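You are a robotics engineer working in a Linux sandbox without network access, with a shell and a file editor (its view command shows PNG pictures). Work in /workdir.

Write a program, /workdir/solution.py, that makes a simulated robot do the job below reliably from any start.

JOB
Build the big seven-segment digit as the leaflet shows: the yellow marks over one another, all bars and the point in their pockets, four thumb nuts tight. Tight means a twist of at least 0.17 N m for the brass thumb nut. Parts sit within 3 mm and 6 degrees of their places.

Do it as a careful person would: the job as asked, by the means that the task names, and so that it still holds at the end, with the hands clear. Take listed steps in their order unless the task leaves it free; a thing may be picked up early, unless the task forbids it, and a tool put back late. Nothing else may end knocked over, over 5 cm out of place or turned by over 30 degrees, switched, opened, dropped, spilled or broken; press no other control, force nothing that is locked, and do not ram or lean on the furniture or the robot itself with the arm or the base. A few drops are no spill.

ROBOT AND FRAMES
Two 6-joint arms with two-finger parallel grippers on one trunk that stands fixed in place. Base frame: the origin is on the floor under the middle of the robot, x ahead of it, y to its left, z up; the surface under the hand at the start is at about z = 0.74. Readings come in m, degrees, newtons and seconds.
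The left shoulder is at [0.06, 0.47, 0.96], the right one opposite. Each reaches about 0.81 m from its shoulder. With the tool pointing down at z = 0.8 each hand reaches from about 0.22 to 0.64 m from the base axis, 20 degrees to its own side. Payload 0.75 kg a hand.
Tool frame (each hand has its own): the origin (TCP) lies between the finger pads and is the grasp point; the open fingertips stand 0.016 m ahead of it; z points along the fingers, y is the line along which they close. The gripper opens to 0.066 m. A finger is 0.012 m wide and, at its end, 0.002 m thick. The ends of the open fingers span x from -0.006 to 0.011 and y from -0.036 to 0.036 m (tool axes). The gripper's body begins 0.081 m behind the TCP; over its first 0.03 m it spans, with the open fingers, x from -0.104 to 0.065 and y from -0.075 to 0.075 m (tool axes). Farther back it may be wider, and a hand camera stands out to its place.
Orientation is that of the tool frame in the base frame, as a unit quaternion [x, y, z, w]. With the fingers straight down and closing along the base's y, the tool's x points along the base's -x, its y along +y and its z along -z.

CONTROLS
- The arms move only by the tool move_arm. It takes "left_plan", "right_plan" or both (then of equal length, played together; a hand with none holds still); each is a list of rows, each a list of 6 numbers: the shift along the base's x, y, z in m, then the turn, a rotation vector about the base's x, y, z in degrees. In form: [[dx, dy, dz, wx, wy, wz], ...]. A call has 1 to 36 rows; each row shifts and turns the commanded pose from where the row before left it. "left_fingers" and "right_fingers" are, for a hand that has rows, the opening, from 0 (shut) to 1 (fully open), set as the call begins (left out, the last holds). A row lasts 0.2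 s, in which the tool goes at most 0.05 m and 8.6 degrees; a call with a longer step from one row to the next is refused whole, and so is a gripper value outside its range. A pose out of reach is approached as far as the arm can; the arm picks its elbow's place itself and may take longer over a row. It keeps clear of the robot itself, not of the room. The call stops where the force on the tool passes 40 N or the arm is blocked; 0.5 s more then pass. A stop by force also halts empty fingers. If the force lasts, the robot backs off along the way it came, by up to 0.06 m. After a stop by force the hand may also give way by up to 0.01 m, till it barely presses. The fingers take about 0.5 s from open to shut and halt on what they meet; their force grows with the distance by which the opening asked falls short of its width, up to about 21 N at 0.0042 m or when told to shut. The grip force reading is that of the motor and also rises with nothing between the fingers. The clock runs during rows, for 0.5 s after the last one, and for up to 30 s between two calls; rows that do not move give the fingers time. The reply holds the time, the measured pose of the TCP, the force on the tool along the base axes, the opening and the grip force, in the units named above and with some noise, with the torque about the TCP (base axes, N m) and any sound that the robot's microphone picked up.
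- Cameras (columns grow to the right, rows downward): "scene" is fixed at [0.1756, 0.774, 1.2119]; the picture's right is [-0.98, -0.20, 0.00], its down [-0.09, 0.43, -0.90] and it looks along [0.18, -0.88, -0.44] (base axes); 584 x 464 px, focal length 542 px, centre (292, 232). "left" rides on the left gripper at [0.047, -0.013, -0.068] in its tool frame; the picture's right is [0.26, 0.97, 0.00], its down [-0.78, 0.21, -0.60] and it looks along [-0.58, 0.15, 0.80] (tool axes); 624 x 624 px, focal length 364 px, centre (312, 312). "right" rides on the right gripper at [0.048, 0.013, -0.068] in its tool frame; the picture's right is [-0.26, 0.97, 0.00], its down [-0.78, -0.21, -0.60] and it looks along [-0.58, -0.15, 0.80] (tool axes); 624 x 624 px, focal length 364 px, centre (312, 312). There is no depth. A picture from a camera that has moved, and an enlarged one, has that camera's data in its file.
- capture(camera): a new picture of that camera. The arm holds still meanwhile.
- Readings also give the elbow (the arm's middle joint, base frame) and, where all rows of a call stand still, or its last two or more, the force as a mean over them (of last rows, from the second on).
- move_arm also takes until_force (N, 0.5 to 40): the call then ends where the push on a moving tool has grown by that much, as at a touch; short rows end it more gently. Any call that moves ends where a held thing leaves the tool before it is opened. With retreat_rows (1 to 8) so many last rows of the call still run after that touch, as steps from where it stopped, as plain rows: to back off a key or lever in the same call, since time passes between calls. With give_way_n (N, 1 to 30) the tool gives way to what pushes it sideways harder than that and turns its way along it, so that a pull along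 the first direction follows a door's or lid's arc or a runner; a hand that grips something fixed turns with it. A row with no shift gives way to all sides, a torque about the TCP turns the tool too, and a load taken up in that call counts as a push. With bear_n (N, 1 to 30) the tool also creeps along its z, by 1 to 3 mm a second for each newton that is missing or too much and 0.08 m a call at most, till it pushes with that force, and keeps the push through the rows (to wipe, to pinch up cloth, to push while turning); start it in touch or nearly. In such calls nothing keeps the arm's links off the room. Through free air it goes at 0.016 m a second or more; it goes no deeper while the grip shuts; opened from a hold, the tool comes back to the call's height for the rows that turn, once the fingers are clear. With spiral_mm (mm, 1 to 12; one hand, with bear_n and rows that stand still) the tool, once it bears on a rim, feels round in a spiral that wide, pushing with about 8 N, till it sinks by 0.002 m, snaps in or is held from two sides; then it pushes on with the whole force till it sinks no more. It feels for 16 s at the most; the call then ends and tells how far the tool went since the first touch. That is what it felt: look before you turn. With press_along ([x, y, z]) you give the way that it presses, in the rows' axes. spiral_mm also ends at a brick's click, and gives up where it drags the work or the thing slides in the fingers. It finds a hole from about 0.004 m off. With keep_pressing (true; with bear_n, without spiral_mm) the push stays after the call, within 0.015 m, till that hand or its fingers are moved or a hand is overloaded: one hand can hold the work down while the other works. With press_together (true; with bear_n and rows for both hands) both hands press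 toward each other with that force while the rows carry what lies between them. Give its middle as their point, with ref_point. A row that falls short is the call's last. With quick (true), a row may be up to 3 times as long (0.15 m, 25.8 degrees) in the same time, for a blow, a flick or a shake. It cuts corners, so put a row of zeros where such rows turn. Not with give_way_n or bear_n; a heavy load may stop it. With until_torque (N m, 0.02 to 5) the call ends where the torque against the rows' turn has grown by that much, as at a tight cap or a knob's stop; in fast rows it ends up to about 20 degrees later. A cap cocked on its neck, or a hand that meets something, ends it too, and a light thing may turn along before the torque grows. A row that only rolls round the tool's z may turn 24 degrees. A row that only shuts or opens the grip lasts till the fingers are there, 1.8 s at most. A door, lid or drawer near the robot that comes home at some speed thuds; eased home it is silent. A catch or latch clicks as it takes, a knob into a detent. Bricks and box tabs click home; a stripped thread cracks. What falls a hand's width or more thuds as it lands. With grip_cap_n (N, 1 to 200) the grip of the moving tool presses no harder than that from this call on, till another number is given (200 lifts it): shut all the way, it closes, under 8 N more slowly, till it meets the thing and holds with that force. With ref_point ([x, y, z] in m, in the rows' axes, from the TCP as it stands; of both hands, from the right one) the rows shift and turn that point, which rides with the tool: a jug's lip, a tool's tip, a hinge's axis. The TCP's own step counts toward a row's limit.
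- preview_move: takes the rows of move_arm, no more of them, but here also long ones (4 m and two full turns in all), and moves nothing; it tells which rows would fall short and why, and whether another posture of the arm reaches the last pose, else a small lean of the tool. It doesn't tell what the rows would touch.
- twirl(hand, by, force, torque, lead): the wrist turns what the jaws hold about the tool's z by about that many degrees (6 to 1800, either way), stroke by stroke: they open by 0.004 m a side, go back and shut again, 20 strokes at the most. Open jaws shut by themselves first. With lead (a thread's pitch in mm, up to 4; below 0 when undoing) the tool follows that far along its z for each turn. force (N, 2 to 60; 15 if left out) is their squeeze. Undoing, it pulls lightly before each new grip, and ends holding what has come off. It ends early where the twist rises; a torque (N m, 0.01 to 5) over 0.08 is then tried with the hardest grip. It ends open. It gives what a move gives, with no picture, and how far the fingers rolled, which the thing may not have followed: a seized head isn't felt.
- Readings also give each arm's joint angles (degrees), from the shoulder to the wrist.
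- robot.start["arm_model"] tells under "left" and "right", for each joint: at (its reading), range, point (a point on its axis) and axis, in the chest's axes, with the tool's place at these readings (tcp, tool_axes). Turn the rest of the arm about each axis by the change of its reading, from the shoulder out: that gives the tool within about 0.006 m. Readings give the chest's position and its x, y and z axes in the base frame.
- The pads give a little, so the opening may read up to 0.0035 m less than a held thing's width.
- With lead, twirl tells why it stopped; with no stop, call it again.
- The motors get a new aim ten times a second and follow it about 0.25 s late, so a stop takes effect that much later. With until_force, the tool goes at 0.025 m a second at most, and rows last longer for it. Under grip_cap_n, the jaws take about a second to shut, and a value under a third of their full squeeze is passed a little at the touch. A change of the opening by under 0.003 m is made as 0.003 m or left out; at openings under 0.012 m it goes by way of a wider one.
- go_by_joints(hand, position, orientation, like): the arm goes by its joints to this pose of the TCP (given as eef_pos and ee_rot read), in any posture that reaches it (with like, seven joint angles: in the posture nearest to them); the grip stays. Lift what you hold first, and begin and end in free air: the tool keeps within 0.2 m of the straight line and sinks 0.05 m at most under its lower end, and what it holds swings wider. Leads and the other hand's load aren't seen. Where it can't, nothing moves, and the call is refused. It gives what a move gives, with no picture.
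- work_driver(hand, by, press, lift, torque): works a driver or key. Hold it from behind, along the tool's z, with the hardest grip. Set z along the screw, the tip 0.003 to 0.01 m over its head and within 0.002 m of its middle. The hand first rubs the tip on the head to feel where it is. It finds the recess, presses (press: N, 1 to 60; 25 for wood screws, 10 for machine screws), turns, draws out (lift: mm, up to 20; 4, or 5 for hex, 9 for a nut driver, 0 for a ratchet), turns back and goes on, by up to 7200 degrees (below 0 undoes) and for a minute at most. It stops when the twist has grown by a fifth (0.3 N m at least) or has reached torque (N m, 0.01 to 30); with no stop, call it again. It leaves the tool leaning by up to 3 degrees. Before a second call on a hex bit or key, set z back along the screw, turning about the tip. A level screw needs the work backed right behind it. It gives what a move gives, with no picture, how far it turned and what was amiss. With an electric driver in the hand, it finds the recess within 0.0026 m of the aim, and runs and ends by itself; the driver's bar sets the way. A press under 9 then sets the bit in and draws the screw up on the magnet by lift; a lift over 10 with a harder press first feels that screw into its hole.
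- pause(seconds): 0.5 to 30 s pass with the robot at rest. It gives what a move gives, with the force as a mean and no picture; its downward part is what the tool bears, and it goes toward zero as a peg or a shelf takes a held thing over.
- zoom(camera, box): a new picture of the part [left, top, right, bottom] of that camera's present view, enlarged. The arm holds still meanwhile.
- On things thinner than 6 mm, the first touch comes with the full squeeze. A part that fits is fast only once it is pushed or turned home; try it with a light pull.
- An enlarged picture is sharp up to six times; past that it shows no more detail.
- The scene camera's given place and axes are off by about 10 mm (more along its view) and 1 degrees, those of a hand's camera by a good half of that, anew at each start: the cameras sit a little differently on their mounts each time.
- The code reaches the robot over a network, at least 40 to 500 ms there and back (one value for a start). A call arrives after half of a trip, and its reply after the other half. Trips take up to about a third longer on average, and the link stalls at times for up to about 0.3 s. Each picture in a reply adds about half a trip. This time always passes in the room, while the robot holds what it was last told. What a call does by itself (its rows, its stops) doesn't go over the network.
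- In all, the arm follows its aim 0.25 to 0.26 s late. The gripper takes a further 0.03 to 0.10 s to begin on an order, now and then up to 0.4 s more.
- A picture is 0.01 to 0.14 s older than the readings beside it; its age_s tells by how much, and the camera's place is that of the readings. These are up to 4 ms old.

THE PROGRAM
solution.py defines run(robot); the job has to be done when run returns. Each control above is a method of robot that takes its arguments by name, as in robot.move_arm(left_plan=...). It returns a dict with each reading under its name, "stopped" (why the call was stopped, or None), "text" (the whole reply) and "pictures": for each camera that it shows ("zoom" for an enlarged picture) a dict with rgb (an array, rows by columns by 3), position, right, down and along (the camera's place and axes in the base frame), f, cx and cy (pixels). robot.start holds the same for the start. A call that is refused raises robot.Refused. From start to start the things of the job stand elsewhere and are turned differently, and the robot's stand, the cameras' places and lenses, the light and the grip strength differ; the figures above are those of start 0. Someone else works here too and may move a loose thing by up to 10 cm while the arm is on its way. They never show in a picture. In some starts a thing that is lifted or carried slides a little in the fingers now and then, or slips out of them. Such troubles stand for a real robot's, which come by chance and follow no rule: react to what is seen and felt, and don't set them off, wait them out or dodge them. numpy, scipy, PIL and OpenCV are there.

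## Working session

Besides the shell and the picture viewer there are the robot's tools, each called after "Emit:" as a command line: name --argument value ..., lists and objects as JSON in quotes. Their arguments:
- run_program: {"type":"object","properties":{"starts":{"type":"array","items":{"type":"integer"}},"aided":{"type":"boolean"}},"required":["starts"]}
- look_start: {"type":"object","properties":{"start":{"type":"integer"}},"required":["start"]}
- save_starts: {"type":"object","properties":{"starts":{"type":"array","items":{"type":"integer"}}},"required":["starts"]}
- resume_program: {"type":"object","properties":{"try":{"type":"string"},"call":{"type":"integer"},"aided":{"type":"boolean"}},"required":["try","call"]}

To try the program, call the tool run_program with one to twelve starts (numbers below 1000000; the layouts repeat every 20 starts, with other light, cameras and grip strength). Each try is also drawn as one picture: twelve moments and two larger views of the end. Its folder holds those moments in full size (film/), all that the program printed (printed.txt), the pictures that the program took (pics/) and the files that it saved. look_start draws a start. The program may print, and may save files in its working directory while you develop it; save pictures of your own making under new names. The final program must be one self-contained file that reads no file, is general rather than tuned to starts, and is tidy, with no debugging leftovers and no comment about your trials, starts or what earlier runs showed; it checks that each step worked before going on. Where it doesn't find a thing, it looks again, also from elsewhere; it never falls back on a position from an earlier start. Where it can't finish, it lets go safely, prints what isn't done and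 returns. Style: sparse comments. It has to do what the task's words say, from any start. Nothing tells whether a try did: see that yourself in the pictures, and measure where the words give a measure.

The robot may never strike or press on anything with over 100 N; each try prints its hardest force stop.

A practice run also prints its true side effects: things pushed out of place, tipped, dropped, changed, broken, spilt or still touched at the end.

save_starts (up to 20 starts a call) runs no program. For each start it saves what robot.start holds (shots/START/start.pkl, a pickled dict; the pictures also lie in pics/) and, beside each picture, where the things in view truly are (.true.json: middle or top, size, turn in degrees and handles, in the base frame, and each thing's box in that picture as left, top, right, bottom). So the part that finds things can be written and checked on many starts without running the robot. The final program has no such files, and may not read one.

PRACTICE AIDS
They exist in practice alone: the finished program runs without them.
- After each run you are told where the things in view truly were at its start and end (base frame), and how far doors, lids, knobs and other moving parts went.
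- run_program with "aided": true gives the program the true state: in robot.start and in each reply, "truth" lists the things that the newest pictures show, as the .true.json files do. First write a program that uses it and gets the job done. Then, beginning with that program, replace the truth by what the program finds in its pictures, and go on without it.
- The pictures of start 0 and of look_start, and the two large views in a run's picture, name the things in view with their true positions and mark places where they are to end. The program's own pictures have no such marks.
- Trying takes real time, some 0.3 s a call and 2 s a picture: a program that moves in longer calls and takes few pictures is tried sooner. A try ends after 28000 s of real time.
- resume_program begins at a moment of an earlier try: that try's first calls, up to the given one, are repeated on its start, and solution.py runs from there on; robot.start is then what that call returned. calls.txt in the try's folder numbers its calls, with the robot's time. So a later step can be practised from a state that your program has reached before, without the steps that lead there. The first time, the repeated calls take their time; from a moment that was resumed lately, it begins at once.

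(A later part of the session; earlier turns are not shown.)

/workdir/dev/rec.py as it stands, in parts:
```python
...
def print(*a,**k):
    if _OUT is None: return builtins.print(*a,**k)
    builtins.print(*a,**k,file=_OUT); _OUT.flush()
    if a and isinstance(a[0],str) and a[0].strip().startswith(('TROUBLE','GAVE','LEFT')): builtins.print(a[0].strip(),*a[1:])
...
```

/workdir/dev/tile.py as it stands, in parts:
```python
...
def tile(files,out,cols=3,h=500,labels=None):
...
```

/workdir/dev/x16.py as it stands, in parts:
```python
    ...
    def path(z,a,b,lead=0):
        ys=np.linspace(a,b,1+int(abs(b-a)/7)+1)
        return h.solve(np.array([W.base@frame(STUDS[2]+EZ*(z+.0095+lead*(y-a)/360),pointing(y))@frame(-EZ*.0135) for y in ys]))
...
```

Emit:
run_program --starts '[752,753,754,755,756,757,758,759,743,744,746,750]' --aided false

```text
start 752: the program ran to its end; ended at 2697 s after 1331 calls; force stops 0; side effects: none; picture: runs/042_start752/film.png
truly, at the start (base frame, m): green lamp board middle [0.485, 0.075, 0.765], turned -90.0 degrees; black reflector middle [0.485, -0.235, 0.759], turned -90.0 degrees; red decimal point middle [0.573, -0.393, 0.76], turned 33.0 degrees; red segment bar middle [0.395, -0.345, 0.76], turned -90.0 degrees; red segment bar middle [0.395, -0.42, 0.76], turned -90.0 degrees; red segment bar middle [0.447, -0.345, 0.76], turned -90.0 degrees; red segment bar middle [0.447, -0.42, 0.76], turned -90.0 degrees; red segment bar middle [0.499, -0.345, 0.76], turned -90.0 degrees; red segment bar middle [0.518, -0.435, 0.76], turned -25.0 degrees; red segment bar middle [0.551, -0.345, 0.76], turned -90.0 degrees; white spacer middle [0.401, 0.182, 0.759], turned 90.0 degrees; white spacer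 middle [0.498, 0.237, 0.759], turned 74.0 degrees; white spacer middle [0.441, 0.24, 0.759], turned -138.0 degrees; white spacer middle [0.332, 0.276, 0.747], turned -90.0 degrees; brass thumb nut middle [0.422, 0.295, 0.756], turned -113.0 degrees; brass thumb nut middle [0.538, 0.221, 0.756], turned -179.0 degrees
truly, at the end (base frame, m): green lamp board middle [0.486, -0.078, 0.789], turned -89.0 degrees; black reflector middle [0.485, -0.078, 0.793], turned -90.0 degrees; red decimal point middle [0.43, -0.127, 0.794], turned 17.0 degrees; red segment bar middle [0.513, -0.05, 0.794], turned 1.0 degrees; red segment bar middle [0.458, -0.051, 0.794], turned -180.0 degrees; red segment bar middle [0.43, -0.079, 0.794], turned -90.0 degrees; red segment bar middle [0.514, -0.106, 0.794], turned 1.0 degrees; red segment bar middle [0.486, -0.079, 0.794], turned -89.0 degrees; red segment bar middle [0.457, -0.107, 0.794], turned -180.0 degrees; red segment bar middle [0.542, -0.078, 0.794], turned -90.0 degrees; white spacer middle [0.578, -0.03, 0.771], turned 44.0 degrees; white spacer middle [0.393, -0.031, 0.771], turned 172.0 degrees; white spacer middle [0.395, -0.128, 0.771], turned -9.0 degrees; brass thumb nut middle [0.394, -0.031, 0.811], turned 74.0 degrees; brass thumb nut middle [0.578, -0.126, 0.811], turned 133.0 degrees; brass thumb nut middle [0.394, -0.127, 0.811], turned 103.0 degrees
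A nut is down after 7.3 turns of the fingers, with a twist of up to 0.31 N m.
A nut is down after 6.3 turns of the fingers, with a twist of up to 0.35 N m.
A nut is down after 6.7 turns of the fingers, with a twist of up to 0.31 N m.
A nut is down after 6.5 turns of the fingers, with a twist of up to 0.32 N m.
The digit is built and its four nuts are tight.

start 753: the program ran to its end; ended at 2580 s after 1046 calls; force stops 0; side effects: none; picture: runs/042_start753/film.png
truly, at the start (base frame, m): green lamp board middle [0.385, 0.175, 0.765], turned -90.0 degrees; black reflector middle [0.385, -0.135, 0.759], turned -90.0 degrees; red decimal point middle [0.451, -0.32, 0.76], turned 90.0 degrees; red segment bar middle [0.295, -0.245, 0.76], turned -90.0 degrees; red segment bar middle [0.292, -0.332, 0.76], turned 153.0 degrees; red segment bar middle [0.347, -0.245, 0.76], turned -90.0 degrees; red segment bar middle [0.347, -0.32, 0.76], turned -90.0 degrees; red segment bar middle [0.399, -0.245, 0.76], turned -90.0 degrees; red segment bar middle [0.414, -0.338, 0.76], turned -79.0 degrees; red segment bar middle [0.451, -0.245, 0.76], turned -90.0 degrees; white spacer middle [0.418, 0.425, 0.75], turned 13.0 degrees; white spacer middle [0.374, 0.365, 0.759], turned 43.0 degrees; white spacer middle [0.34, 0.26, 0.759], turned -98.0 degrees; white spacer middle [0.479, 0.301, 0.759], turned 113.0 degrees; brass thumb nut middle [0.305, 0.305, 0.756], turned -18.0 degrees; brass thumb nut middle [0.352, 0.416, 0.747], turned -84.0 degrees
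truly, at the end (base frame, m): green lamp board middle [0.389, 0.021, 0.789], turned -89.0 degrees; black reflector middle [0.388, 0.02, 0.793], turned -89.0 degrees; red decimal point middle [0.333, -0.028, 0.794], turned -119.0 degrees; red segment bar middle [0.416, 0.049, 0.794], turned -179.0 degrees; red segment bar middle [0.36, 0.048, 0.794], turned 1.0 degrees; red segment bar middle [0.333, 0.02, 0.794], turned -89.0 degrees; red segment bar middle [0.417, -0.007, 0.794], turned -179.0 degrees; red segment bar middle [0.388, 0.021, 0.794], turned -89.0 degrees; red segment bar middle [0.361, -0.008, 0.794], turned -179.0 degrees; red segment bar middle [0.444, 0.021, 0.794], turned -90.0 degrees; white spacer middle [0.297, -0.028, 0.771], turned -45.0 degrees; brass thumb nut middle [0.297, -0.028, 0.811], turned -80.0 degrees; brass thumb nut middle [0.296, 0.068, 0.811], turned -22.0 degrees; brass thumb nut middle [0.481, -0.026, 0.811], turned -13.0 degrees; brass thumb nut middle [0.48, 0.07, 0.811], turned 171.0 degrees
A nut is down after 6.5 turns of the fingers, with a twist of up to 0.41 N m.
A nut is down after 6.5 turns of the fingers, with a twist of up to 0.35 N m.
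A nut is down after 6.5 turns of the fingers, with a twist of up to 0.37 N m.
A nut is down after 6.5 turns of the fingers, with a twist of up to 0.34 N m.
The digit is built and its four nuts are tight.

start 754: the program ran to its end; ended at 2563 s after 1291 calls; force stops 0; side effects: none; picture: runs/042_start754/film.png
truly, at the start (base frame, m): green lamp board middle [0.485, 0.125, 0.765], turned -90.0 degrees; black reflector middle [0.485, -0.185, 0.759], turned -90.0 degrees; red decimal point middle [0.551, -0.37, 0.76], turned 90.0 degrees; red segment bar middle [0.395, -0.295, 0.76], turned -90.0 degrees; red segment bar middle [0.395, -0.37, 0.76], turned -90.0 degrees; red segment bar middle [0.447, -0.295, 0.76], turned -90.0 degrees; red segment bar middle [0.447, -0.37, 0.76], turned -90.0 degrees; red segment bar middle [0.499, -0.295, 0.76], turned -90.0 degrees; red segment bar middle [0.499, -0.37, 0.76], turned -90.0 degrees; red segment bar middle [0.563, -0.303, 0.76], turned -59.0 degrees; white spacer middle [0.506, 0.249, 0.759], turned 92.0 degrees; white spacer middle [0.548, 0.218, 0.759], turned -37.0 degrees; white spacer middle [0.5, 0.36, 0.75], turned 32.0 degrees; white spacer middle [0.572, 0.359, 0.75], turned 172.0 degrees; brass thumb nut middle [0.449, 0.272, 0.756], turned -66.0 degrees; brass thumb nut middle [0.419, 0.342, 0.756], turned 74.0 degrees
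truly, at the end (base frame, m): green lamp board middle [0.487, -0.033, 0.789], turned -91.0 degrees; black reflector middle [0.488, -0.034, 0.793], turned -92.0 degrees; red segment bar middle [0.488, -0.033, 0.794], turned -91.0 degrees; red segment bar middle [0.515, -0.062, 0.794], turned 179.0 degrees; red segment bar middle [0.46, -0.005, 0.794], turned 179.0 degrees; red segment bar middle [0.459, -0.061, 0.794], turned 179.0 degrees; red segment bar middle [0.516, -0.006, 0.794], turned 179.0 degrees; red segment bar middle [0.543, -0.035, 0.794], turned 88.0 degrees; brass thumb nut middle [0.581, 0.012, 0.811], turned -158.0 degrees; brass thumb nut middle [0.395, -0.079, 0.811], turned -92.0 degrees; brass thumb nut middle [0.579, -0.084, 0.811], turned -151.0 degrees
A nut is down after 6.6 turns of the fingers, with a twist of up to 0.31 N m.
A nut is down after 6.3 turns of the fingers, with a twist of up to 0.38 N m.
A nut is down after 6.4 turns of the fingers, with a twist of up to 0.39 N m.
A nut is down after 6.9 turns of the fingers, with a twist of up to 0.36 N m.
The digit is built and its four nuts are tight.

start 755: the program ran to its end; ended at 2063 s after 1194 calls; force stops 0; side effects: none; picture: runs/042_start755/film.png
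truly, at the start (base frame, m): green lamp board middle [0.485, 0.075, 0.765], turned -90.0 degrees; black reflector middle [0.453, -0.225, 0.759], turned 85.0 degrees; red decimal point middle [0.57, -0.421, 0.76], turned -55.0 degrees; red segment bar middle [0.395, -0.345, 0.76], turned -90.0 degrees; red segment bar middle [0.395, -0.42, 0.76], turned -90.0 degrees; red segment bar middle [0.447, -0.345, 0.76], turned -90.0 degrees; red segment bar middle [0.447, -0.42, 0.76], turned -90.0 degrees; red segment bar middle [0.48, -0.346, 0.76], turned -78.0 degrees; red segment bar middle [0.499, -0.42, 0.76], turned -90.0 degrees; red segment bar middle [0.551, -0.345, 0.76], turned -90.0 degrees; white spacer middle [0.542, 0.31, 0.75], turned 2.0 degrees; white spacer middle [0.42, 0.16, 0.759], turned 118.0 degrees; white spacer middle [0.492, 0.321, 0.75], turned 52.0 degrees; white spacer middle [0.583, 0.162, 0.759], turned 20.0 degrees; brass thumb nut middle [0.39, 0.265, 0.756], turned -127.0 degrees; brass thumb nut middle [0.468, 0.224, 0.756], turned -68.0 degrees
truly, at the end (base frame, m): green lamp board middle [0.486, -0.08, 0.789], turned -90.0 degrees; black reflector middle [0.486, -0.08, 0.793], turned -90.0 degrees; red decimal point middle [0.425, -0.119, 0.8], turned 179.0 degrees; red segment bar middle [0.514, -0.052, 0.794], turned 0.0 degrees; red segment bar middle [0.458, -0.108, 0.794], turned -180.0 degrees; red segment bar middle [0.43, -0.08, 0.794], turned -90.0 degrees; red segment bar middle [0.458, -0.052, 0.794], turned -180.0 degrees; red segment bar middle [0.486, -0.08, 0.794], turned -90.0 degrees; red segment bar middle [0.514, -0.108, 0.794], turned -180.0 degrees; white spacer middle [0.394, -0.127, 0.771], turned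 -9.0 degrees; white spacer middle [0.393, -0.032, 0.771], turned -69.0 degrees; white spacer middle [0.578, -0.031, 0.771], turned -38.0 degrees; brass thumb nut middle [0.39, 0.265, 0.756], turned -126.0 degrees; brass thumb nut middle [0.468, 0.224, 0.756], turned -68.0 degrees; brass thumb nut middle [0.52, 0.178, 0.756], turned -91.0 degrees; brass thumb nut middle [0.56, 0.251, 0.756], turned -35.0 degrees
Stopped: the fingers met something above the point
Not done: the upright bars and the point, the four tight nuts

start 756: the program ran to its end; ended at 3070 s after 1445 calls; force stops 0; side effects: none; picture: runs/042_start756/film.png
truly, at the start (base frame, m): green lamp board middle [0.435, 0.125, 0.765], turned -90.0 degrees; black reflector middle [0.435, -0.185, 0.759], turned -90.0 degrees; red segment bar middle [0.345, -0.295, 0.76], turned -90.0 degrees; red segment bar middle [0.359, -0.362, 0.76], turned 85.0 degrees; red segment bar middle [0.397, -0.295, 0.76], turned -90.0 degrees; red segment bar middle [0.397, -0.37, 0.76], turned -90.0 degrees; red segment bar middle [0.449, -0.295, 0.76], turned -90.0 degrees; red segment bar middle [0.449, -0.37, 0.76], turned -90.0 degrees; red segment bar middle [0.501, -0.324, 0.76], turned -21.0 degrees; white spacer middle [0.398, 0.299, 0.759], turned -164.0 degrees; white spacer middle [0.388, 0.257, 0.759], turned 170.0 degrees; white spacer middle [0.498, 0.217, 0.759], turned -121.0 degrees; white spacer middle [0.318, 0.308, 0.759], turned -122.0 degrees; brass thumb nut middle [0.471, 0.373, 0.747], turned 153.0 degrees; brass thumb nut middle [0.434, 0.3, 0.756], turned 92.0 degrees; brass thumb nut middle [0.38, 0.373, 0.747], turned 156.0 degrees
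truly, at the end (base frame, m): green lamp board middle [0.44, -0.034, 0.789], turned -92.0 degrees; black reflector middle [0.44, -0.035, 0.793], turned -92.0 degrees; red decimal point middle [0.383, -0.08, 0.794], turned -81.0 degrees; red segment bar middle [0.384, -0.033, 0.794], turned -92.0 degrees; red segment bar middle [0.413, -0.006, 0.794], turned -2.0 degrees; red segment bar middle [0.44, -0.035, 0.794], turned -92.0 degrees; red segment bar middle [0.411, -0.062, 0.794], turned 178.0 degrees; red segment bar middle [0.496, -0.036, 0.794], turned -92.0 degrees; red segment bar middle [0.467, -0.063, 0.794], turned 178.0 degrees; red segment bar middle [0.469, -0.008, 0.794], turned -2.0 degrees; white spacer middle [0.35, 0.017, 0.771], turned 106.0 degrees; brass thumb nut middle [0.533, 0.01, 0.811], turned 155.0 degrees; brass thumb nut middle [0.35, 0.016, 0.811], turned 115.0 degrees; brass thumb nut middle [0.346, -0.08, 0.811], turned 43.0 degrees
A nut is down after 6.5 turns of the fingers, with a twist of up to 0.50 N m.
A nut is down after 6.5 turns of the fingers, with a twist of up to 0.45 N m.
A nut is down after 6.5 turns of the fingers, with a twist of up to 0.50 N m.
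A nut is down after 6.5 turns of the fingers, with a twist of up to 0.45 N m.
The digit is built and its four nuts are tight.

start 757: the program ran to its end; ended at 2777 s after 1286 calls; force stops 0; side effects: none; picture: runs/042_start757/film.png
truly, at the start (base frame, m): green lamp board middle [0.448, 0.13, 0.765], turned 92.0 degrees; black reflector middle [0.485, -0.185, 0.759], turned -90.0 degrees; red decimal point middle [0.578, -0.374, 0.76], turned -155.0 degrees; red segment bar middle [0.395, -0.295, 0.76], turned -90.0 degrees; red segment bar middle [0.395, -0.37, 0.76], turned -90.0 degrees; red segment bar middle [0.447, -0.295, 0.76], turned -90.0 degrees; red segment bar middle [0.447, -0.37, 0.76], turned -90.0 degrees; red segment bar middle [0.573, -0.285, 0.76], turned -90.0 degrees; red segment bar middle [0.499, -0.37, 0.76], turned -90.0 degrees; red segment bar middle [0.533, -0.296, 0.76], turned -75.0 degrees; white spacer middle [0.389, 0.224, 0.759], turned -98.0 degrees; white spacer middle [0.443, 0.218, 0.759], turned 127.0 degrees; white spacer middle [0.531, 0.259, 0.759], turned 63.0 degrees; white spacer middle [0.569, 0.232, 0.759], turned 90.0 degrees; brass thumb nut middle [0.388, 0.265, 0.756], turned 39.0 degrees; brass thumb nut middle [0.467, 0.328, 0.756], turned -159.0 degrees
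truly, at the end (base frame, m): green lamp board middle [0.487, -0.031, 0.789], turned -91.0 degrees; black reflector middle [0.487, -0.032, 0.793], turned -91.0 degrees; red decimal point middle [0.43, -0.079, 0.794], turned 114.0 degrees; red segment bar middle [0.431, -0.031, 0.794], turned -91.0 degrees; red segment bar middle [0.459, -0.06, 0.794], turned 179.0 degrees; red segment bar middle [0.487, -0.032, 0.794], turned 89.0 degrees; red segment bar middle [0.46, -0.003, 0.794], turned 179.0 degrees; red segment bar middle [0.543, -0.033, 0.794], turned -91.0 degrees; red segment bar middle [0.514, -0.06, 0.794], turned 179.0 degrees; red segment bar middle [0.515, -0.004, 0.794], turned 179.0 degrees; white spacer middle [0.397, 0.017, 0.771], turned -39.0 degrees; white spacer middle [0.581, 0.014, 0.771], turned 18.0 degrees; brass thumb nut middle [0.395, -0.078, 0.811], turned -123.0 degrees; brass thumb nut middle [0.396, 0.018, 0.811], turned 26.0 degrees; brass thumb nut middle [0.58, 0.014, 0.811], turned -138.0 degrees; brass thumb nut middle [0.579, -0.082, 0.811], turned -175.0 degrees
A nut is down after 6.3 turns of the fingers, with a twist of up to 0.47 N m.
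A nut is down after 6.7 turns of the fingers, with a twist of up to 0.34 N m.
A nut is down after 6.5 turns of the fingers, with a twist of up to 0.47 N m.
A nut is down after 6.4 turns of the fingers, with a twist of up to 0.38 N m.
The digit is built and its four nuts are tight.

start 758: the program ran to its end; ended at 2546 s after 1135 calls; force stops 0; side effects: none; picture: runs/042_start758/film.png
truly, at the start (base frame, m): green lamp board middle [0.435, 0.175, 0.765], turned -90.0 degrees; black reflector middle [0.435, -0.135, 0.759], turned -90.0 degrees; red decimal point middle [0.534, -0.285, 0.76], turned 119.0 degrees; red segment bar middle [0.342, -0.287, 0.76], turned 6.0 degrees; red segment bar middle [0.341, -0.345, 0.76], turned 151.0 degrees; red segment bar middle [0.397, -0.245, 0.76], turned -90.0 degrees; red segment bar middle [0.397, -0.32, 0.76], turned -90.0 degrees; red segment bar middle [0.449, -0.245, 0.76], turned -90.0 degrees; red segment bar middle [0.449, -0.32, 0.76], turned -90.0 degrees; red segment bar middle [0.501, -0.245, 0.76], turned -90.0 degrees; white spacer middle [0.441, 0.41, 0.75], turned 88.0 degrees; white spacer middle [0.491, 0.42, 0.75], turned 30.0 degrees; white spacer middle [0.341, 0.365, 0.759], turned 8.0 degrees; white spacer middle [0.519, 0.282, 0.759], turned 90.0 degrees; brass thumb nut middle [0.418, 0.274, 0.756], turned -122.0 degrees; brass thumb nut middle [0.394, 0.421, 0.747], turned 124.0 degrees
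truly, at the end (base frame, m): green lamp board middle [0.439, 0.018, 0.789], turned -92.0 degrees; black reflector middle [0.44, 0.018, 0.793], turned -92.0 degrees; red decimal point middle [0.382, -0.028, 0.794], turned 119.0 degrees; red segment bar middle [0.467, -0.011, 0.794], turned 178.0 degrees; red segment bar middle [0.411, -0.009, 0.794], turned 178.0 degrees; red segment bar middle [0.384, 0.02, 0.794], turned -92.0 degrees; red segment bar middle [0.412, 0.047, 0.794], turned 178.0 degrees; red segment bar middle [0.439, 0.018, 0.794], turned -92.0 degrees; red segment bar middle [0.468, 0.045, 0.794], turned 178.0 degrees; red segment bar middle [0.495, 0.017, 0.794], turned -92.0 degrees; brass thumb nut middle [0.533, 0.063, 0.811], turned 71.0 degrees; brass thumb nut middle [0.346, -0.026, 0.811], turned 3.0 degrees; brass thumb nut middle [0.53, -0.032, 0.811], turned -84.0 degrees; brass thumb nut middle [0.349, 0.069, 0.811], turned 97.0 degrees
A nut is down after 6.4 turns of the fingers, with a twist of up to 0.39 N m.
A nut is down after 6.6 turns of the fingers, with a twist of up to 0.38 N m.
A nut is down after 6.6 turns of the fingers, with a twist of up to 0.34 N m.
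A nut is down after 6.5 turns of the fingers, with a twist of up to 0.36 N m.
The digit is built and its four nuts are tight.

start 759: the program ran to its end; ended at 2786 s after 1259 calls; force stops 0; side effects: none; picture: runs/042_start759/film.png
truly, at the start (base frame, m): green lamp board middle [0.454, 0.084, 0.765], turned -94.0 degrees; black reflector middle [0.485, -0.235, 0.759], turned -90.0 degrees; red decimal point middle [0.56, -0.397, 0.76], turned 164.0 degrees; red segment bar middle [0.395, -0.345, 0.76], turned -90.0 degrees; red segment bar middle [0.395, -0.42, 0.76], turned -90.0 degrees; red segment bar middle [0.447, -0.345, 0.76], turned -90.0 degrees; red segment bar middle [0.447, -0.42, 0.76], turned -90.0 degrees; red segment bar middle [0.499, -0.345, 0.76], turned -90.0 degrees; red segment bar middle [0.499, -0.42, 0.76], turned -90.0 degrees; red segment bar middle [0.551, -0.345, 0.76], turned -90.0 degrees; white spacer middle [0.557, 0.319, 0.75], turned -111.0 degrees; white spacer middle [0.442, 0.201, 0.759], turned 170.0 degrees; white spacer middle [0.466, 0.324, 0.747], turned 1.0 degrees; white spacer middle [0.569, 0.182, 0.759], turned 90.0 degrees; brass thumb nut middle [0.401, 0.25, 0.756], turned 90.0 degrees; brass thumb nut middle [0.514, 0.229, 0.756], turned -92.0 degrees
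truly, at the end (base frame, m): green lamp board middle [0.488, -0.079, 0.789], turned -90.0 degrees; black reflector middle [0.487, -0.079, 0.793], turned -90.0 degrees; red decimal point middle [0.431, -0.127, 0.794], turned 146.0 degrees; red segment bar middle [0.516, -0.051, 0.794], turned -180.0 degrees; red segment bar middle [0.46, -0.106, 0.794], turned -180.0 degrees; red segment bar middle [0.431, -0.079, 0.794], turned -90.0 degrees; red segment bar middle [0.459, -0.051, 0.794], turned 180.0 degrees; red segment bar middle [0.487, -0.079, 0.794], turned -90.0 degrees; red segment bar middle [0.516, -0.106, 0.794], turned 0.0 degrees; red segment bar middle [0.543, -0.079, 0.794], turned 90.0 degrees; white spacer middle [0.58, -0.127, 0.771], turned 86.0 degrees; white spacer middle [0.396, -0.127, 0.771], turned 127.0 degrees; brass thumb nut middle [0.396, -0.127, 0.811], turned -34.0 degrees; brass thumb nut middle [0.579, -0.031, 0.811], turned 44.0 degrees; brass thumb nut middle [0.395, -0.031, 0.811], turned -124.0 degrees; brass thumb nut middle [0.58, -0.127, 0.811], turned -144.0 degrees
A nut is down after 6.3 turns of the fingers, with a twist of up to 0.50 N m.
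A nut is down after 6.5 turns of the fingers, with a twist of up to 0.40 N m.
A nut is down after 6.5 turns of the fingers, with a twist of up to 0.41 N m.
A nut is down after 6.4 turns of the fingers, with a twist of up to 0.38 N m.
The digit is built and its four nuts are tight.

start 743: the program ran to its end; ended at 2775 s after 1217 calls; force stops 0; side effects: none; picture: runs/042_start743/film.png
truly, at the start (base frame, m): green lamp board middle [0.485, 0.125, 0.765], turned -90.0 degrees; black reflector middle [0.485, -0.185, 0.759], turned -90.0 degrees; red decimal point middle [0.573, -0.393, 0.76], turned 62.0 degrees; red segment bar middle [0.395, -0.295, 0.76], turned -90.0 degrees; red segment bar middle [0.398, -0.383, 0.76], turned -54.0 degrees; red segment bar middle [0.447, -0.295, 0.76], turned -90.0 degrees; red segment bar middle [0.442, -0.384, 0.76], turned -87.0 degrees; red segment bar middle [0.499, -0.295, 0.76], turned -90.0 degrees; red segment bar middle [0.499, -0.37, 0.76], turned -90.0 degrees; red segment bar middle [0.567, -0.3, 0.76], turned -74.0 degrees; white spacer middle [0.491, 0.252, 0.759], turned -47.0 degrees; white spacer middle [0.447, 0.278, 0.759], turned 3.0 degrees; white spacer middle [0.403, 0.337, 0.759], turned -86.0 degrees; white spacer middle [0.572, 0.28, 0.759], turned -56.0 degrees; brass thumb nut middle [0.449, 0.342, 0.756], turned 27.0 degrees; brass thumb nut middle [0.404, 0.239, 0.756], turned -157.0 degrees
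truly, at the end (base frame, m): green lamp board middle [0.489, -0.032, 0.789], turned -91.0 degrees; black reflector middle [0.488, -0.032, 0.793], turned -91.0 degrees; red segment bar middle [0.46, -0.059, 0.794], turned -1.0 degrees; red segment bar middle [0.488, -0.032, 0.794], turned -91.0 degrees; red segment bar middle [0.461, -0.004, 0.794], turned 179.0 degrees; red segment bar middle [0.544, -0.033, 0.794], turned -91.0 degrees; red segment bar middle [0.515, -0.06, 0.794], turned 179.0 degrees; red segment bar middle [0.516, -0.005, 0.794], turned 179.0 degrees; brass thumb nut middle [0.396, -0.078, 0.811], turned -6.0 degrees; brass thumb nut middle [0.582, 0.014, 0.811], turned 130.0 degrees; brass thumb nut middle [0.58, -0.082, 0.811], turned 115.0 degrees
A nut is down after 6.4 turns of the fingers, with a twist of up to 0.51 N m.
A nut is down after 6.5 turns of the fingers, with a twist of up to 0.45 N m.
A nut is down after 6.4 turns of the fingers, with a twist of up to 0.47 N m.
A nut is down after 6.5 turns of the fingers, with a twist of up to 0.49 N m.
The digit is built and its four nuts are tight.

start 744: the program ran to its end; ended at 5660 s after 4006 calls; force stops 0; side effects: none; picture: runs/042_start744/film.png
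truly, at the start (base frame, m): green lamp board middle [0.404, 0.122, 0.764], turned 92.0 degrees; black reflector middle [0.485, -0.185, 0.759], turned -90.0 degrees; red decimal point middle [0.551, -0.37, 0.76], turned 90.0 degrees; red segment bar middle [0.395, -0.295, 0.76], turned -90.0 degrees; red segment bar middle [0.395, -0.37, 0.76], turned -90.0 degrees; red segment bar middle [0.447, -0.295, 0.76], turned -90.0 degrees; red segment bar middle [0.449, -0.384, 0.76], turned 127.0 degrees; red segment bar middle [0.499, -0.295, 0.76], turned -90.0 degrees; red segment bar middle [0.499, -0.37, 0.76], turned -90.0 degrees; red segment bar middle [0.55, -0.326, 0.76], turned -179.0 degrees; white spacer middle [0.401, 0.232, 0.759], turned 90.0 degrees; white spacer middle [0.456, 0.374, 0.75], turned 0.0 degrees; white spacer middle [0.517, 0.37, 0.747], turned 180.0 degrees; white spacer middle [0.569, 0.232, 0.759], turned 90.0 degrees; brass thumb nut middle [0.407, 0.349, 0.756], turned 136.0 degrees; brass thumb nut middle [0.514, 0.311, 0.756], turned -29.0 degrees
truly, at the end (base frame, m): green lamp board middle [0.494, -0.026, 0.789], turned -91.0 degrees; black reflector middle [0.494, -0.026, 0.793], turned -91.0 degrees; red decimal point middle [0.438, -0.073, 0.794], turned 74.0 degrees; red segment bar middle [0.439, -0.026, 0.794], turned 89.0 degrees; red segment bar middle [0.467, 0.002, 0.794], turned -1.0 degrees; red segment bar middle [0.495, -0.026, 0.794], turned -91.0 degrees; red segment bar middle [0.466, -0.053, 0.794], turned -1.0 degrees; red segment bar middle [0.55, -0.026, 0.794], turned 90.0 degrees; red segment bar middle [0.523, 0.002, 0.794], turned -1.0 degrees; red segment bar middle [0.522, -0.054, 0.794],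 turned -1.0 degrees; brass thumb nut middle [0.402, -0.073, 0.811], turned -147.0 degrees; brass thumb nut middle [0.403, 0.023, 0.811], turned 129.0 degrees; brass thumb nut middle [0.587, 0.021, 0.811], turned 85.0 degrees; brass thumb nut middle [0.586, -0.075, 0.811], turned 30.0 degrees
A nut is down after 7.2 turns of the fingers, with a twist of up to 0.35 N m.
A nut is down after 6.6 turns of the fingers, with a twist of up to 0.31 N m.
A nut is down after 6.5 turns of the fingers, with a twist of up to 0.33 N m.
A nut is down after 6.4 turns of the fingers, with a twist of up to 0.37 N m.
The digit is built and its four nuts are tight.

start 746: the program ran to its end; ended at 2782 s after 1304 calls; force stops 0; side effects: none; picture: runs/042_start746/film.png
truly, at the start (base frame, m): green lamp board middle [0.485, 0.125, 0.765], turned -90.0 degrees; black reflector middle [0.485, -0.185, 0.759], turned -90.0 degrees; red decimal point middle [0.57, -0.296, 0.76], turned -34.0 degrees; red segment bar middle [0.395, -0.295, 0.76], turned -90.0 degrees; red segment bar middle [0.395, -0.37, 0.76], turned -90.0 degrees; red segment bar middle [0.447, -0.295, 0.76], turned -90.0 degrees; red segment bar middle [0.455, -0.363, 0.76], turned -81.0 degrees; red segment bar middle [0.499, -0.295, 0.76], turned -90.0 degrees; red segment bar middle [0.575, -0.389, 0.76], turned -126.0 degrees; red segment bar middle [0.549, -0.341, 0.76], turned 174.0 degrees; white spacer middle [0.513, 0.337, 0.759], turned -18.0 degrees; white spacer middle [0.529, 0.209, 0.759], turned 9.0 degrees; white spacer middle [0.536, 0.26, 0.759], turned 46.0 degrees; white spacer middle [0.561, 0.227, 0.759], turned -22.0 degrees; brass thumb nut middle [0.423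, 0.298, 0.756], turned -14.0 degrees; brass thumb nut middle [0.436, 0.374, 0.747], turned -2.0 degrees
truly, at the end (base frame, m): green lamp board middle [0.49, -0.033, 0.789], turned -91.0 degrees; black reflector middle [0.489, -0.034, 0.793], turned -91.0 degrees; red decimal point middle [0.433, -0.081, 0.794], turned -19.0 degrees; red segment bar middle [0.433, -0.033, 0.794], turned 89.0 degrees; red segment bar middle [0.462, -0.006, 0.794], turned 179.0 degrees; red segment bar middle [0.489, -0.034, 0.794], turned -91.0 degrees; red segment bar middle [0.518, -0.006, 0.794], turned 0.0 degrees; red segment bar middle [0.545, -0.034, 0.794], turned -90.0 degrees; red segment bar middle [0.461, -0.061, 0.794], turned 179.0 degrees; red segment bar middle [0.517, -0.062, 0.794], turned 180.0 degrees; white spacer middle [0.398, 0.015, 0.771], turned -103.0 degrees; brass thumb nut middle [0.581, -0.082, 0.811], turned -92.0 degrees; brass thumb nut middle [0.397, -0.08, 0.811], turned 66.0 degrees; brass thumb nut middle [0.398, 0.016, 0.811], turned -98.0 degrees; brass thumb nut middle [0.582, 0.014, 0.811], turned 91.0 degrees
A nut is down after 6.5 turns of the fingers, with a twist of up to 0.37 N m.
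A nut is down after 6.6 turns of the fingers, with a twist of up to 0.50 N m.
A nut is down after 6.5 turns of the fingers, with a twist of up to 0.47 N m.
A nut is down after 6.6 turns of the fingers, with a twist of up to 0.51 N m.
The digit is built and its four nuts are tight.

start 750: the program ran to its end; ended at 3423 s after 1479 calls; force stops 0; side effects: none; picture: runs/042_start750/film.png
truly, at the start (base frame, m): green lamp board middle [0.51, 0.083, 0.765], turned -84.0 degrees; black reflector middle [0.535, -0.235, 0.759], turned -90.0 degrees; red decimal point middle [0.634, -0.411, 0.76], turned 12.0 degrees; red segment bar middle [0.445, -0.345, 0.76], turned -90.0 degrees; red segment bar middle [0.445, -0.42, 0.76], turned -90.0 degrees; red segment bar middle [0.497, -0.345, 0.76], turned -90.0 degrees; red segment bar middle [0.497, -0.42, 0.76], turned -90.0 degrees; red segment bar middle [0.549, -0.345, 0.76], turned -90.0 degrees; red segment bar middle [0.549, -0.42, 0.76], turned -90.0 degrees; red segment bar middle [0.628, -0.358, 0.76], turned 18.0 degrees; white spacer middle [0.528, 0.264, 0.759], turned 93.0 degrees; white spacer middle [0.518, 0.215, 0.759], turned -173.0 degrees; white spacer middle [0.598, 0.208, 0.759], turned -32.0 degrees; white spacer middle [0.42, 0.188, 0.759], turned 147.0 degrees; brass thumb nut middle [0.43, 0.298, 0.756], turned -16.0 degrees; brass thumb nut middle [0.594, 0.308, 0.751], turned -4.0 degrees
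truly, at the end (base frame, m): green lamp board middle [0.538, -0.081, 0.789], turned -90.0 degrees; black reflector middle [0.538, -0.081, 0.793], turned -90.0 degrees; red decimal point middle [0.482, -0.129, 0.794], turned 132.0 degrees; red segment bar middle [0.482, -0.081, 0.794], turned 90.0 degrees; red segment bar middle [0.51, -0.109, 0.794], turned 0.0 degrees; red segment bar middle [0.538, -0.08, 0.794], turned -90.0 degrees; red segment bar middle [0.51, -0.053, 0.794], turned -180.0 degrees; red segment bar middle [0.594, -0.08, 0.794], turned -90.0 degrees; red segment bar middle [0.566, -0.052, 0.794], turned -180.0 degrees; red segment bar middle [0.566, -0.108, 0.794], turned 0.0 degrees; brass thumb nut middle [0.631, -0.128, 0.811], turned -130.0 degrees; brass thumb nut middle [0.447, -0.129, 0.811], turned 110.0 degrees; brass thumb nut middle [0.446, -0.033, 0.811], turned -139.0 degrees; brass thumb nut middle [0.63, -0.032, 0.811], turned 78.0 degrees
A nut is down after 6.3 turns of the fingers, with a twist of up to 0.45 N m.
A nut is down after 6.6 turns of the fingers, with a twist of up to 0.39 N m.
A nut is down after 6.5 turns of the fingers, with a twist of up to 0.47 N m.
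A nut is down after 6.6 turns of the fingers, with a twist of up to 0.48 N m.
The digit is built and its four nuts are tight.
```

```bash
cd /workdir; ls runs/042_start755 runs/042_start755/pics | head -12; ls runs/042_start755/pics | wc -l; ls runs/042_start744/pics | wc -l; sed -n 1,4p runs/042_start755/calls.txt | cut -c1-250; grep -v move_arm runs/042_start755/calls.txt | tail -75 | cut -c1-60 | awk '{printf "%s | ",$0}'
```

```text
runs/042_start755:
calls.txt
film
film.png
pics
printed.txt
solution.py

runs/042_start755/pics:
000_left.json
000_left.png
000_right.json
368
462
1 0.9 s go_by_joints
2 1.8 s go_by_joints
3 9.9 s move_arm
4 11.4 s move_arm
848 1453.7 s zoom | 850 1461.5 s zoom | 861 1487.1 s capture | 871 1497.8 s capture | 874 1501.5 s capture | 877 1507.8 s zoom | 879 1511.2 s zoom | 890 1527.9 s capture | 903 1542.3 s capture | 906 1547.9 s capture | 919 1562.0 s capture | 922 1566.5 s capture | 925 1570.3 s capture | 927 1573.6 s capture | 929 1577.7 s capture | 931 1581.0 s capture | 933 1585.5 s capture | 935 1589.0 s capture | 937 1593.1 s zoom | 939 1600.5 s zoom | 951 1618.5 s capture | 953 1621.7 s capture | 955 1626.0 s capture | 957 1631.0 s zoom | 959 1636.0 s zoom | 972 1655.2 s capture | 974 1658.4 s capture | 976 1662.8 s capture | 978 1668.0 s zoom | 980 1672.5 s zoom | 991 1689.5 s capture | 993 1692.8 s capture | 995 1695.5 s zoom | 997 1700.9 s zoom | 1009 1718.7 s capture | 1011 1721.5 s capture | 1013 1724.2 s zoom | 1018 1753.7 s zoom | 1034 1791.6 s capture | 1036 1794.0 s capture | 1038 1796.1 s zoom | 1041 1806.9 s zoom | 1055 1827.4 s capture | 1057 1830.2 s capture | 1059 1832.8 s zoom | 1061 1838.3 s zoom | 1074 1857.2 s capture | 1076 1860.1 s capture | 1078 1862.8 s zoom | 1080 1866.7 s capture | 1082 1869.5 s capture | 1084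 1872.4 s capture | 1086 1876.3 s zoom | 1088 1881.6 s zoom | 1101 1900.4 s capture | 1103 1903.2 s capture | 1105 1905.9 s zoom | 1107 1911.5 s zoom | 1118 1928.0 s capture | 1120 1930.8 s capture | 1122 1934.3 s capture | 1124 1940.0 s zoom | 1126 1947.5 s zoom | 1140 1967.1 s capture | 1142 1969.9 s capture | 1144 1972.7 s zoom | 1146 1978.2 s zoom | 1159 1997.0 s capture | 1161 1999.8 s capture | 1163 2002.5 s zoom | 1165 2008.0 s zoom | 1177 2025.8 s capture | 1179 2028.7 s capture | 1181 2031.4 s zoom | 1183 2037.2 s zoom | 
```

View /workdir/runs/042_start744/film.png

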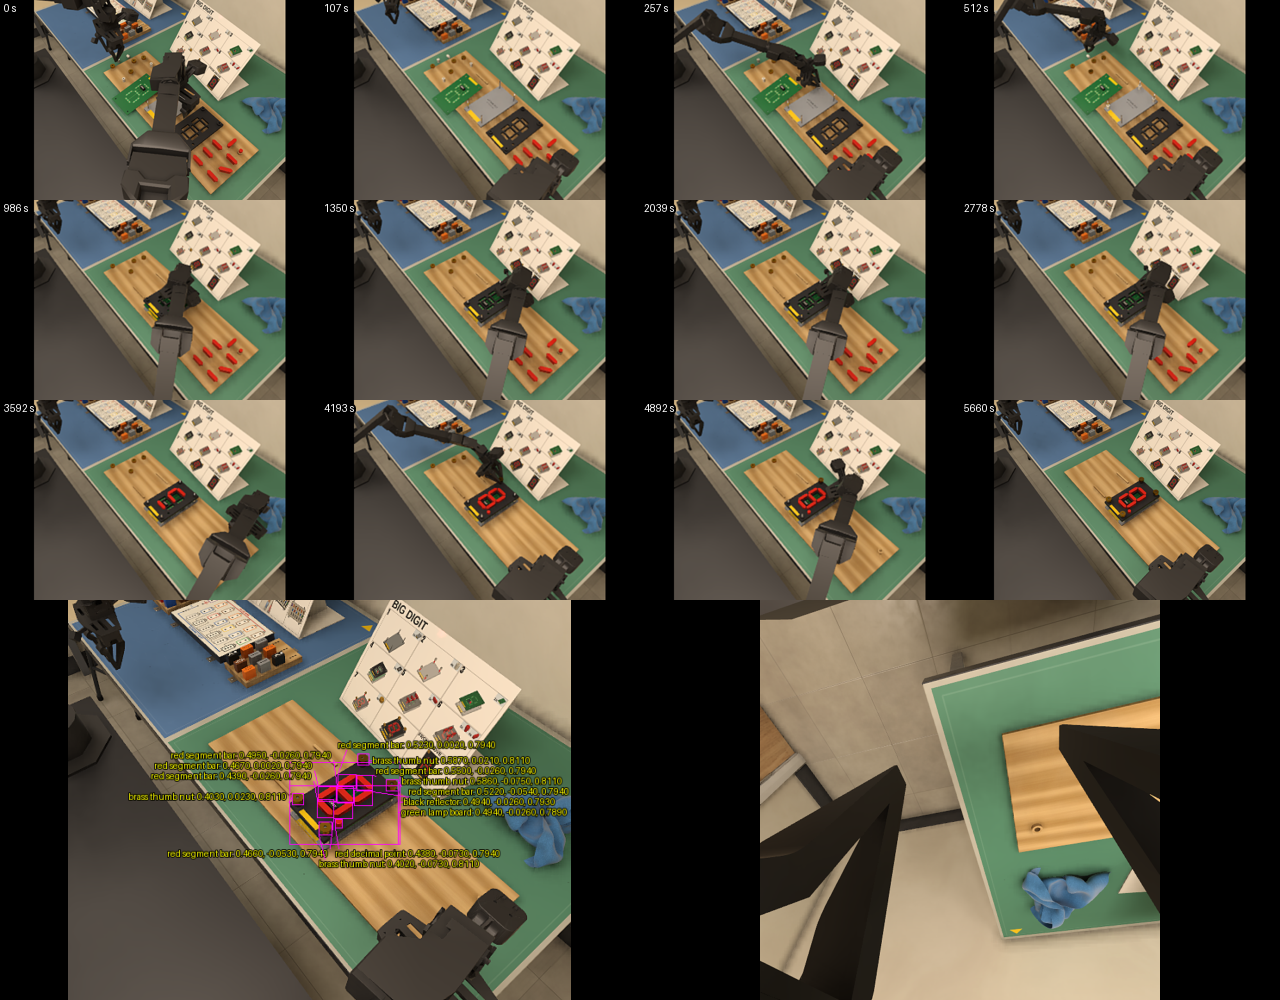

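```bash
cd /workdir && cat dev/tile.py | head -20; python3 - <<'E'
import glob
for r in ('755','744'):
    caps=[l.split() for l in open(f'runs/042_start{r}/calls.txt') if 'capture' in l or 'zoom' in l]
    pics=sorted(p.split('/')[-1] for p in glob.glob(f'runs/042_start{r}/pics/*.png'))
    print(r,len(caps),len(pics),pics[:5],pics[-3:])
    pics=[p for p in pics if not p.startswith('000')]
    sel=[(c[0],c[1],p) for c,p in zip(caps,pics) if (r=='755' and 845<int(c[0])<1020) or (r=='744' and 1000<float(c[1])<1650)]
    print(' '.join(f'{a}:{p[:-4]}' for a,b,p in sel))
E
```

```text
import sys, numpy as np, cv2
from PIL import Image
def tile(files,out,cols=3,h=500,labels=None):
    ims=[]
    for i,f in enumerate(files):
        im=np.array(Image.open(f).convert('RGB')) if isinstance(f,str) else f.copy()
        im=cv2.resize(im,(int(im.shape[1]*h/im.shape[0]),h),interpolation=cv2.INTER_AREA if im.shape[0]>h else cv2.INTER_CUBIC)
        lab=labels[i] if labels else (f.split('/')[-1][:-4] if isinstance(f,str) else str(i))
        cv2.putText(im,lab,(5,16),0,0.55,(255,255,0),2)
        ims.append(im)
    rows=[np.hstack(ims[i:i+cols]) for i in range(0,len(ims),cols)]
    w=max(r.shape[1] for r in rows)
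    rows=[np.pad(r,((0,0),(0,w-r.shape[1]),(0,0))) for r in rows]
    Image.fromarray(np.vstack(rows)).save(out,quality=88)
if __name__=='__main__':
    tile(sys.argv[4:],sys.argv[1],int(sys.argv[2]),int(sys.argv[3]))
755 181 184 ['000_left.png', '000_right.png', '000_scene.png', '009_left.png', '013_left.png'] ['995_right.png', '997_zoom.png', '999_zoom.png']
848:530_zoom 850:545_left 861:554_left 871:559_zoom 874:566_zoom 877:580_right 879:612_right 890:618_left 903:624_right 906:626_right 919:636_right 922:638_right 925:645_right 927:648_right 929:651_right 931:654_right 933:657_right 935:659_right 937:661_right 939:671_right 951:675_right 953:680_right 955:685_right 957:689_right 959:692_right 972:695_zoom 974:697_zoom 976:711_right 978:730_right 980:733_right 991:736_zoom 993:738_zoom 995:750_right 997:765_right 1009:768_right 1011:771_zoom 1013:773_zoom 1018:785_right
744 228 231 ['000_left.png', '000_right.png', '000_scene.png', '009_left.png', '012_left.png'] ['679_zoom.png', '690_right.png', '961_right.png']
616:3084_right 622:308_left 625:3095_right 628:3098_right 630:3101_zoom 641:3103_zoom 908:3115_right 1176:312_zoom
```

```bash
cd /workdir && cat > dev/seq.py <<'E'
# seq.py RUN from to cols h [step]: tiles a try's pictures by number
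import sys,glob,os
sys.path.insert(0,'/workdir/dev'); from tile import tile
P=sorted(glob.glob(f'/workdir/runs/{sys.argv[1]}/pics/*.png'),key=lambda p:int(os.path.basename(p).split('_')[0]))
P=[p for p in P if int(sys.argv[2])<=int(os.path.basename(p).split('_')[0])<=int(sys.argv[3])][::int(sys.argv[6]) if len(sys.argv)>6 else 1]
print(' '.join(os.path.basename(p)[:-4] for p in P))
if len(sys.argv)>4: tile(P,'/workdir/view/a.jpg',int(sys.argv[4]),int(sys.argv[5]))
E
python3 dev/seq.py 042_start744 550 3100; python3 dev/seq.py 042_start755 840 1050;  python3 dev/seq.py 042_start755 850 975 5 300
```

```text
572_right 664_right 670_right 673_right 676_zoom 679_zoom 690_right 961_right 1233_right 1556_right 1562_right 1567_right 1569_zoom 1571_zoom 1582_right 1943_right 2223_right 2423_right 2430_right 2435_right 2437_zoom 2439_zoom 2450_right 2543_right 2546_right 2597_right 2600_right 2603_zoom 2605_zoom 2616_right 2785_right 2788_right 2791_zoom 2793_zoom 2804_right 2952_right 2955_right 2958_zoom 2960_zoom 2971_right 3017_right 3020_right 3023_zoom 3025_zoom 3036_right 3081_right 3084_right 3095_right 3098_right
841_zoom 853_right 863_right 866_right 869_zoom 871_zoom 883_right 900_right 903_right 906_zoom 908_zoom 919_right 930_right 933_right 936_zoom 938_zoom 949_right 962_right 965_right 978_right 981_right 985_right 987_right 989_right 991_right 993_right 995_right 997_zoom 999_zoom 1011_right 1013_right 1015_right 1017_zoom 1019_zoom 1033_right 1035_right 1037_right 1039_zoom 1041_zoom
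853_right 863_right 866_right 869_zoom 871_zoom 883_right 900_right 903_right 906_zoom 908_zoom 919_right 930_right 933_right 936_zoom 938_zoom 949_right 962_right 965_right
```

View /workdir/view/a.jpg

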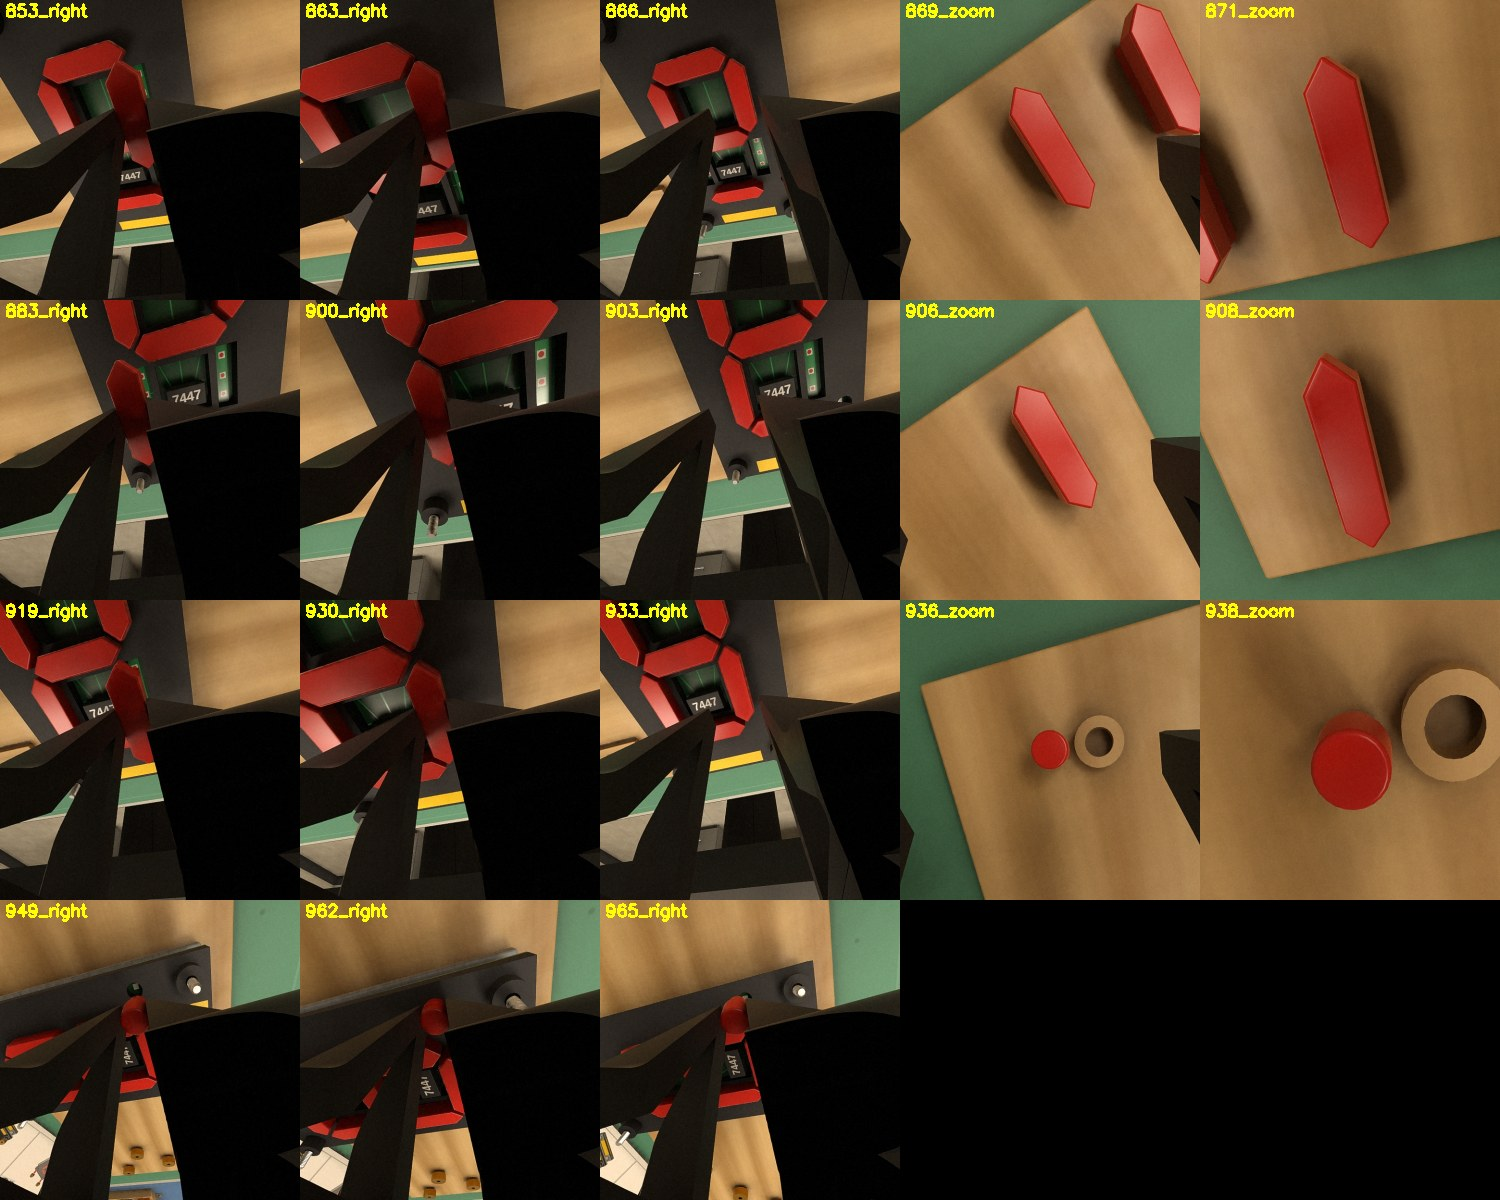

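```bash
cd /workdir && python3 - <<'E'
import sys; sys.path.insert(0,'dev')
from tile import tile
from PIL import Image
import numpy as np
d='runs/042_start755/pics/'
F=['949_right','962_right','965_right','978_right']
ims=[np.array(Image.open(d+f+'.png').convert('RGB').crop((190,130,390,330))) for f in F]
ims=[(255*(i/255.)**.7).astype('u1') for i in ims]
G=['981_right','985_right','997_zoom','999_zoom','1011_right','1017_zoom','1019_zoom','1039_zoom']
ims+=[np.array(Image.open(d+f+'.png').convert('RGB')) for f in G]
tile(ims,'view/a.jpg',4,380,F+G)
E
```

```text
(no output)
```

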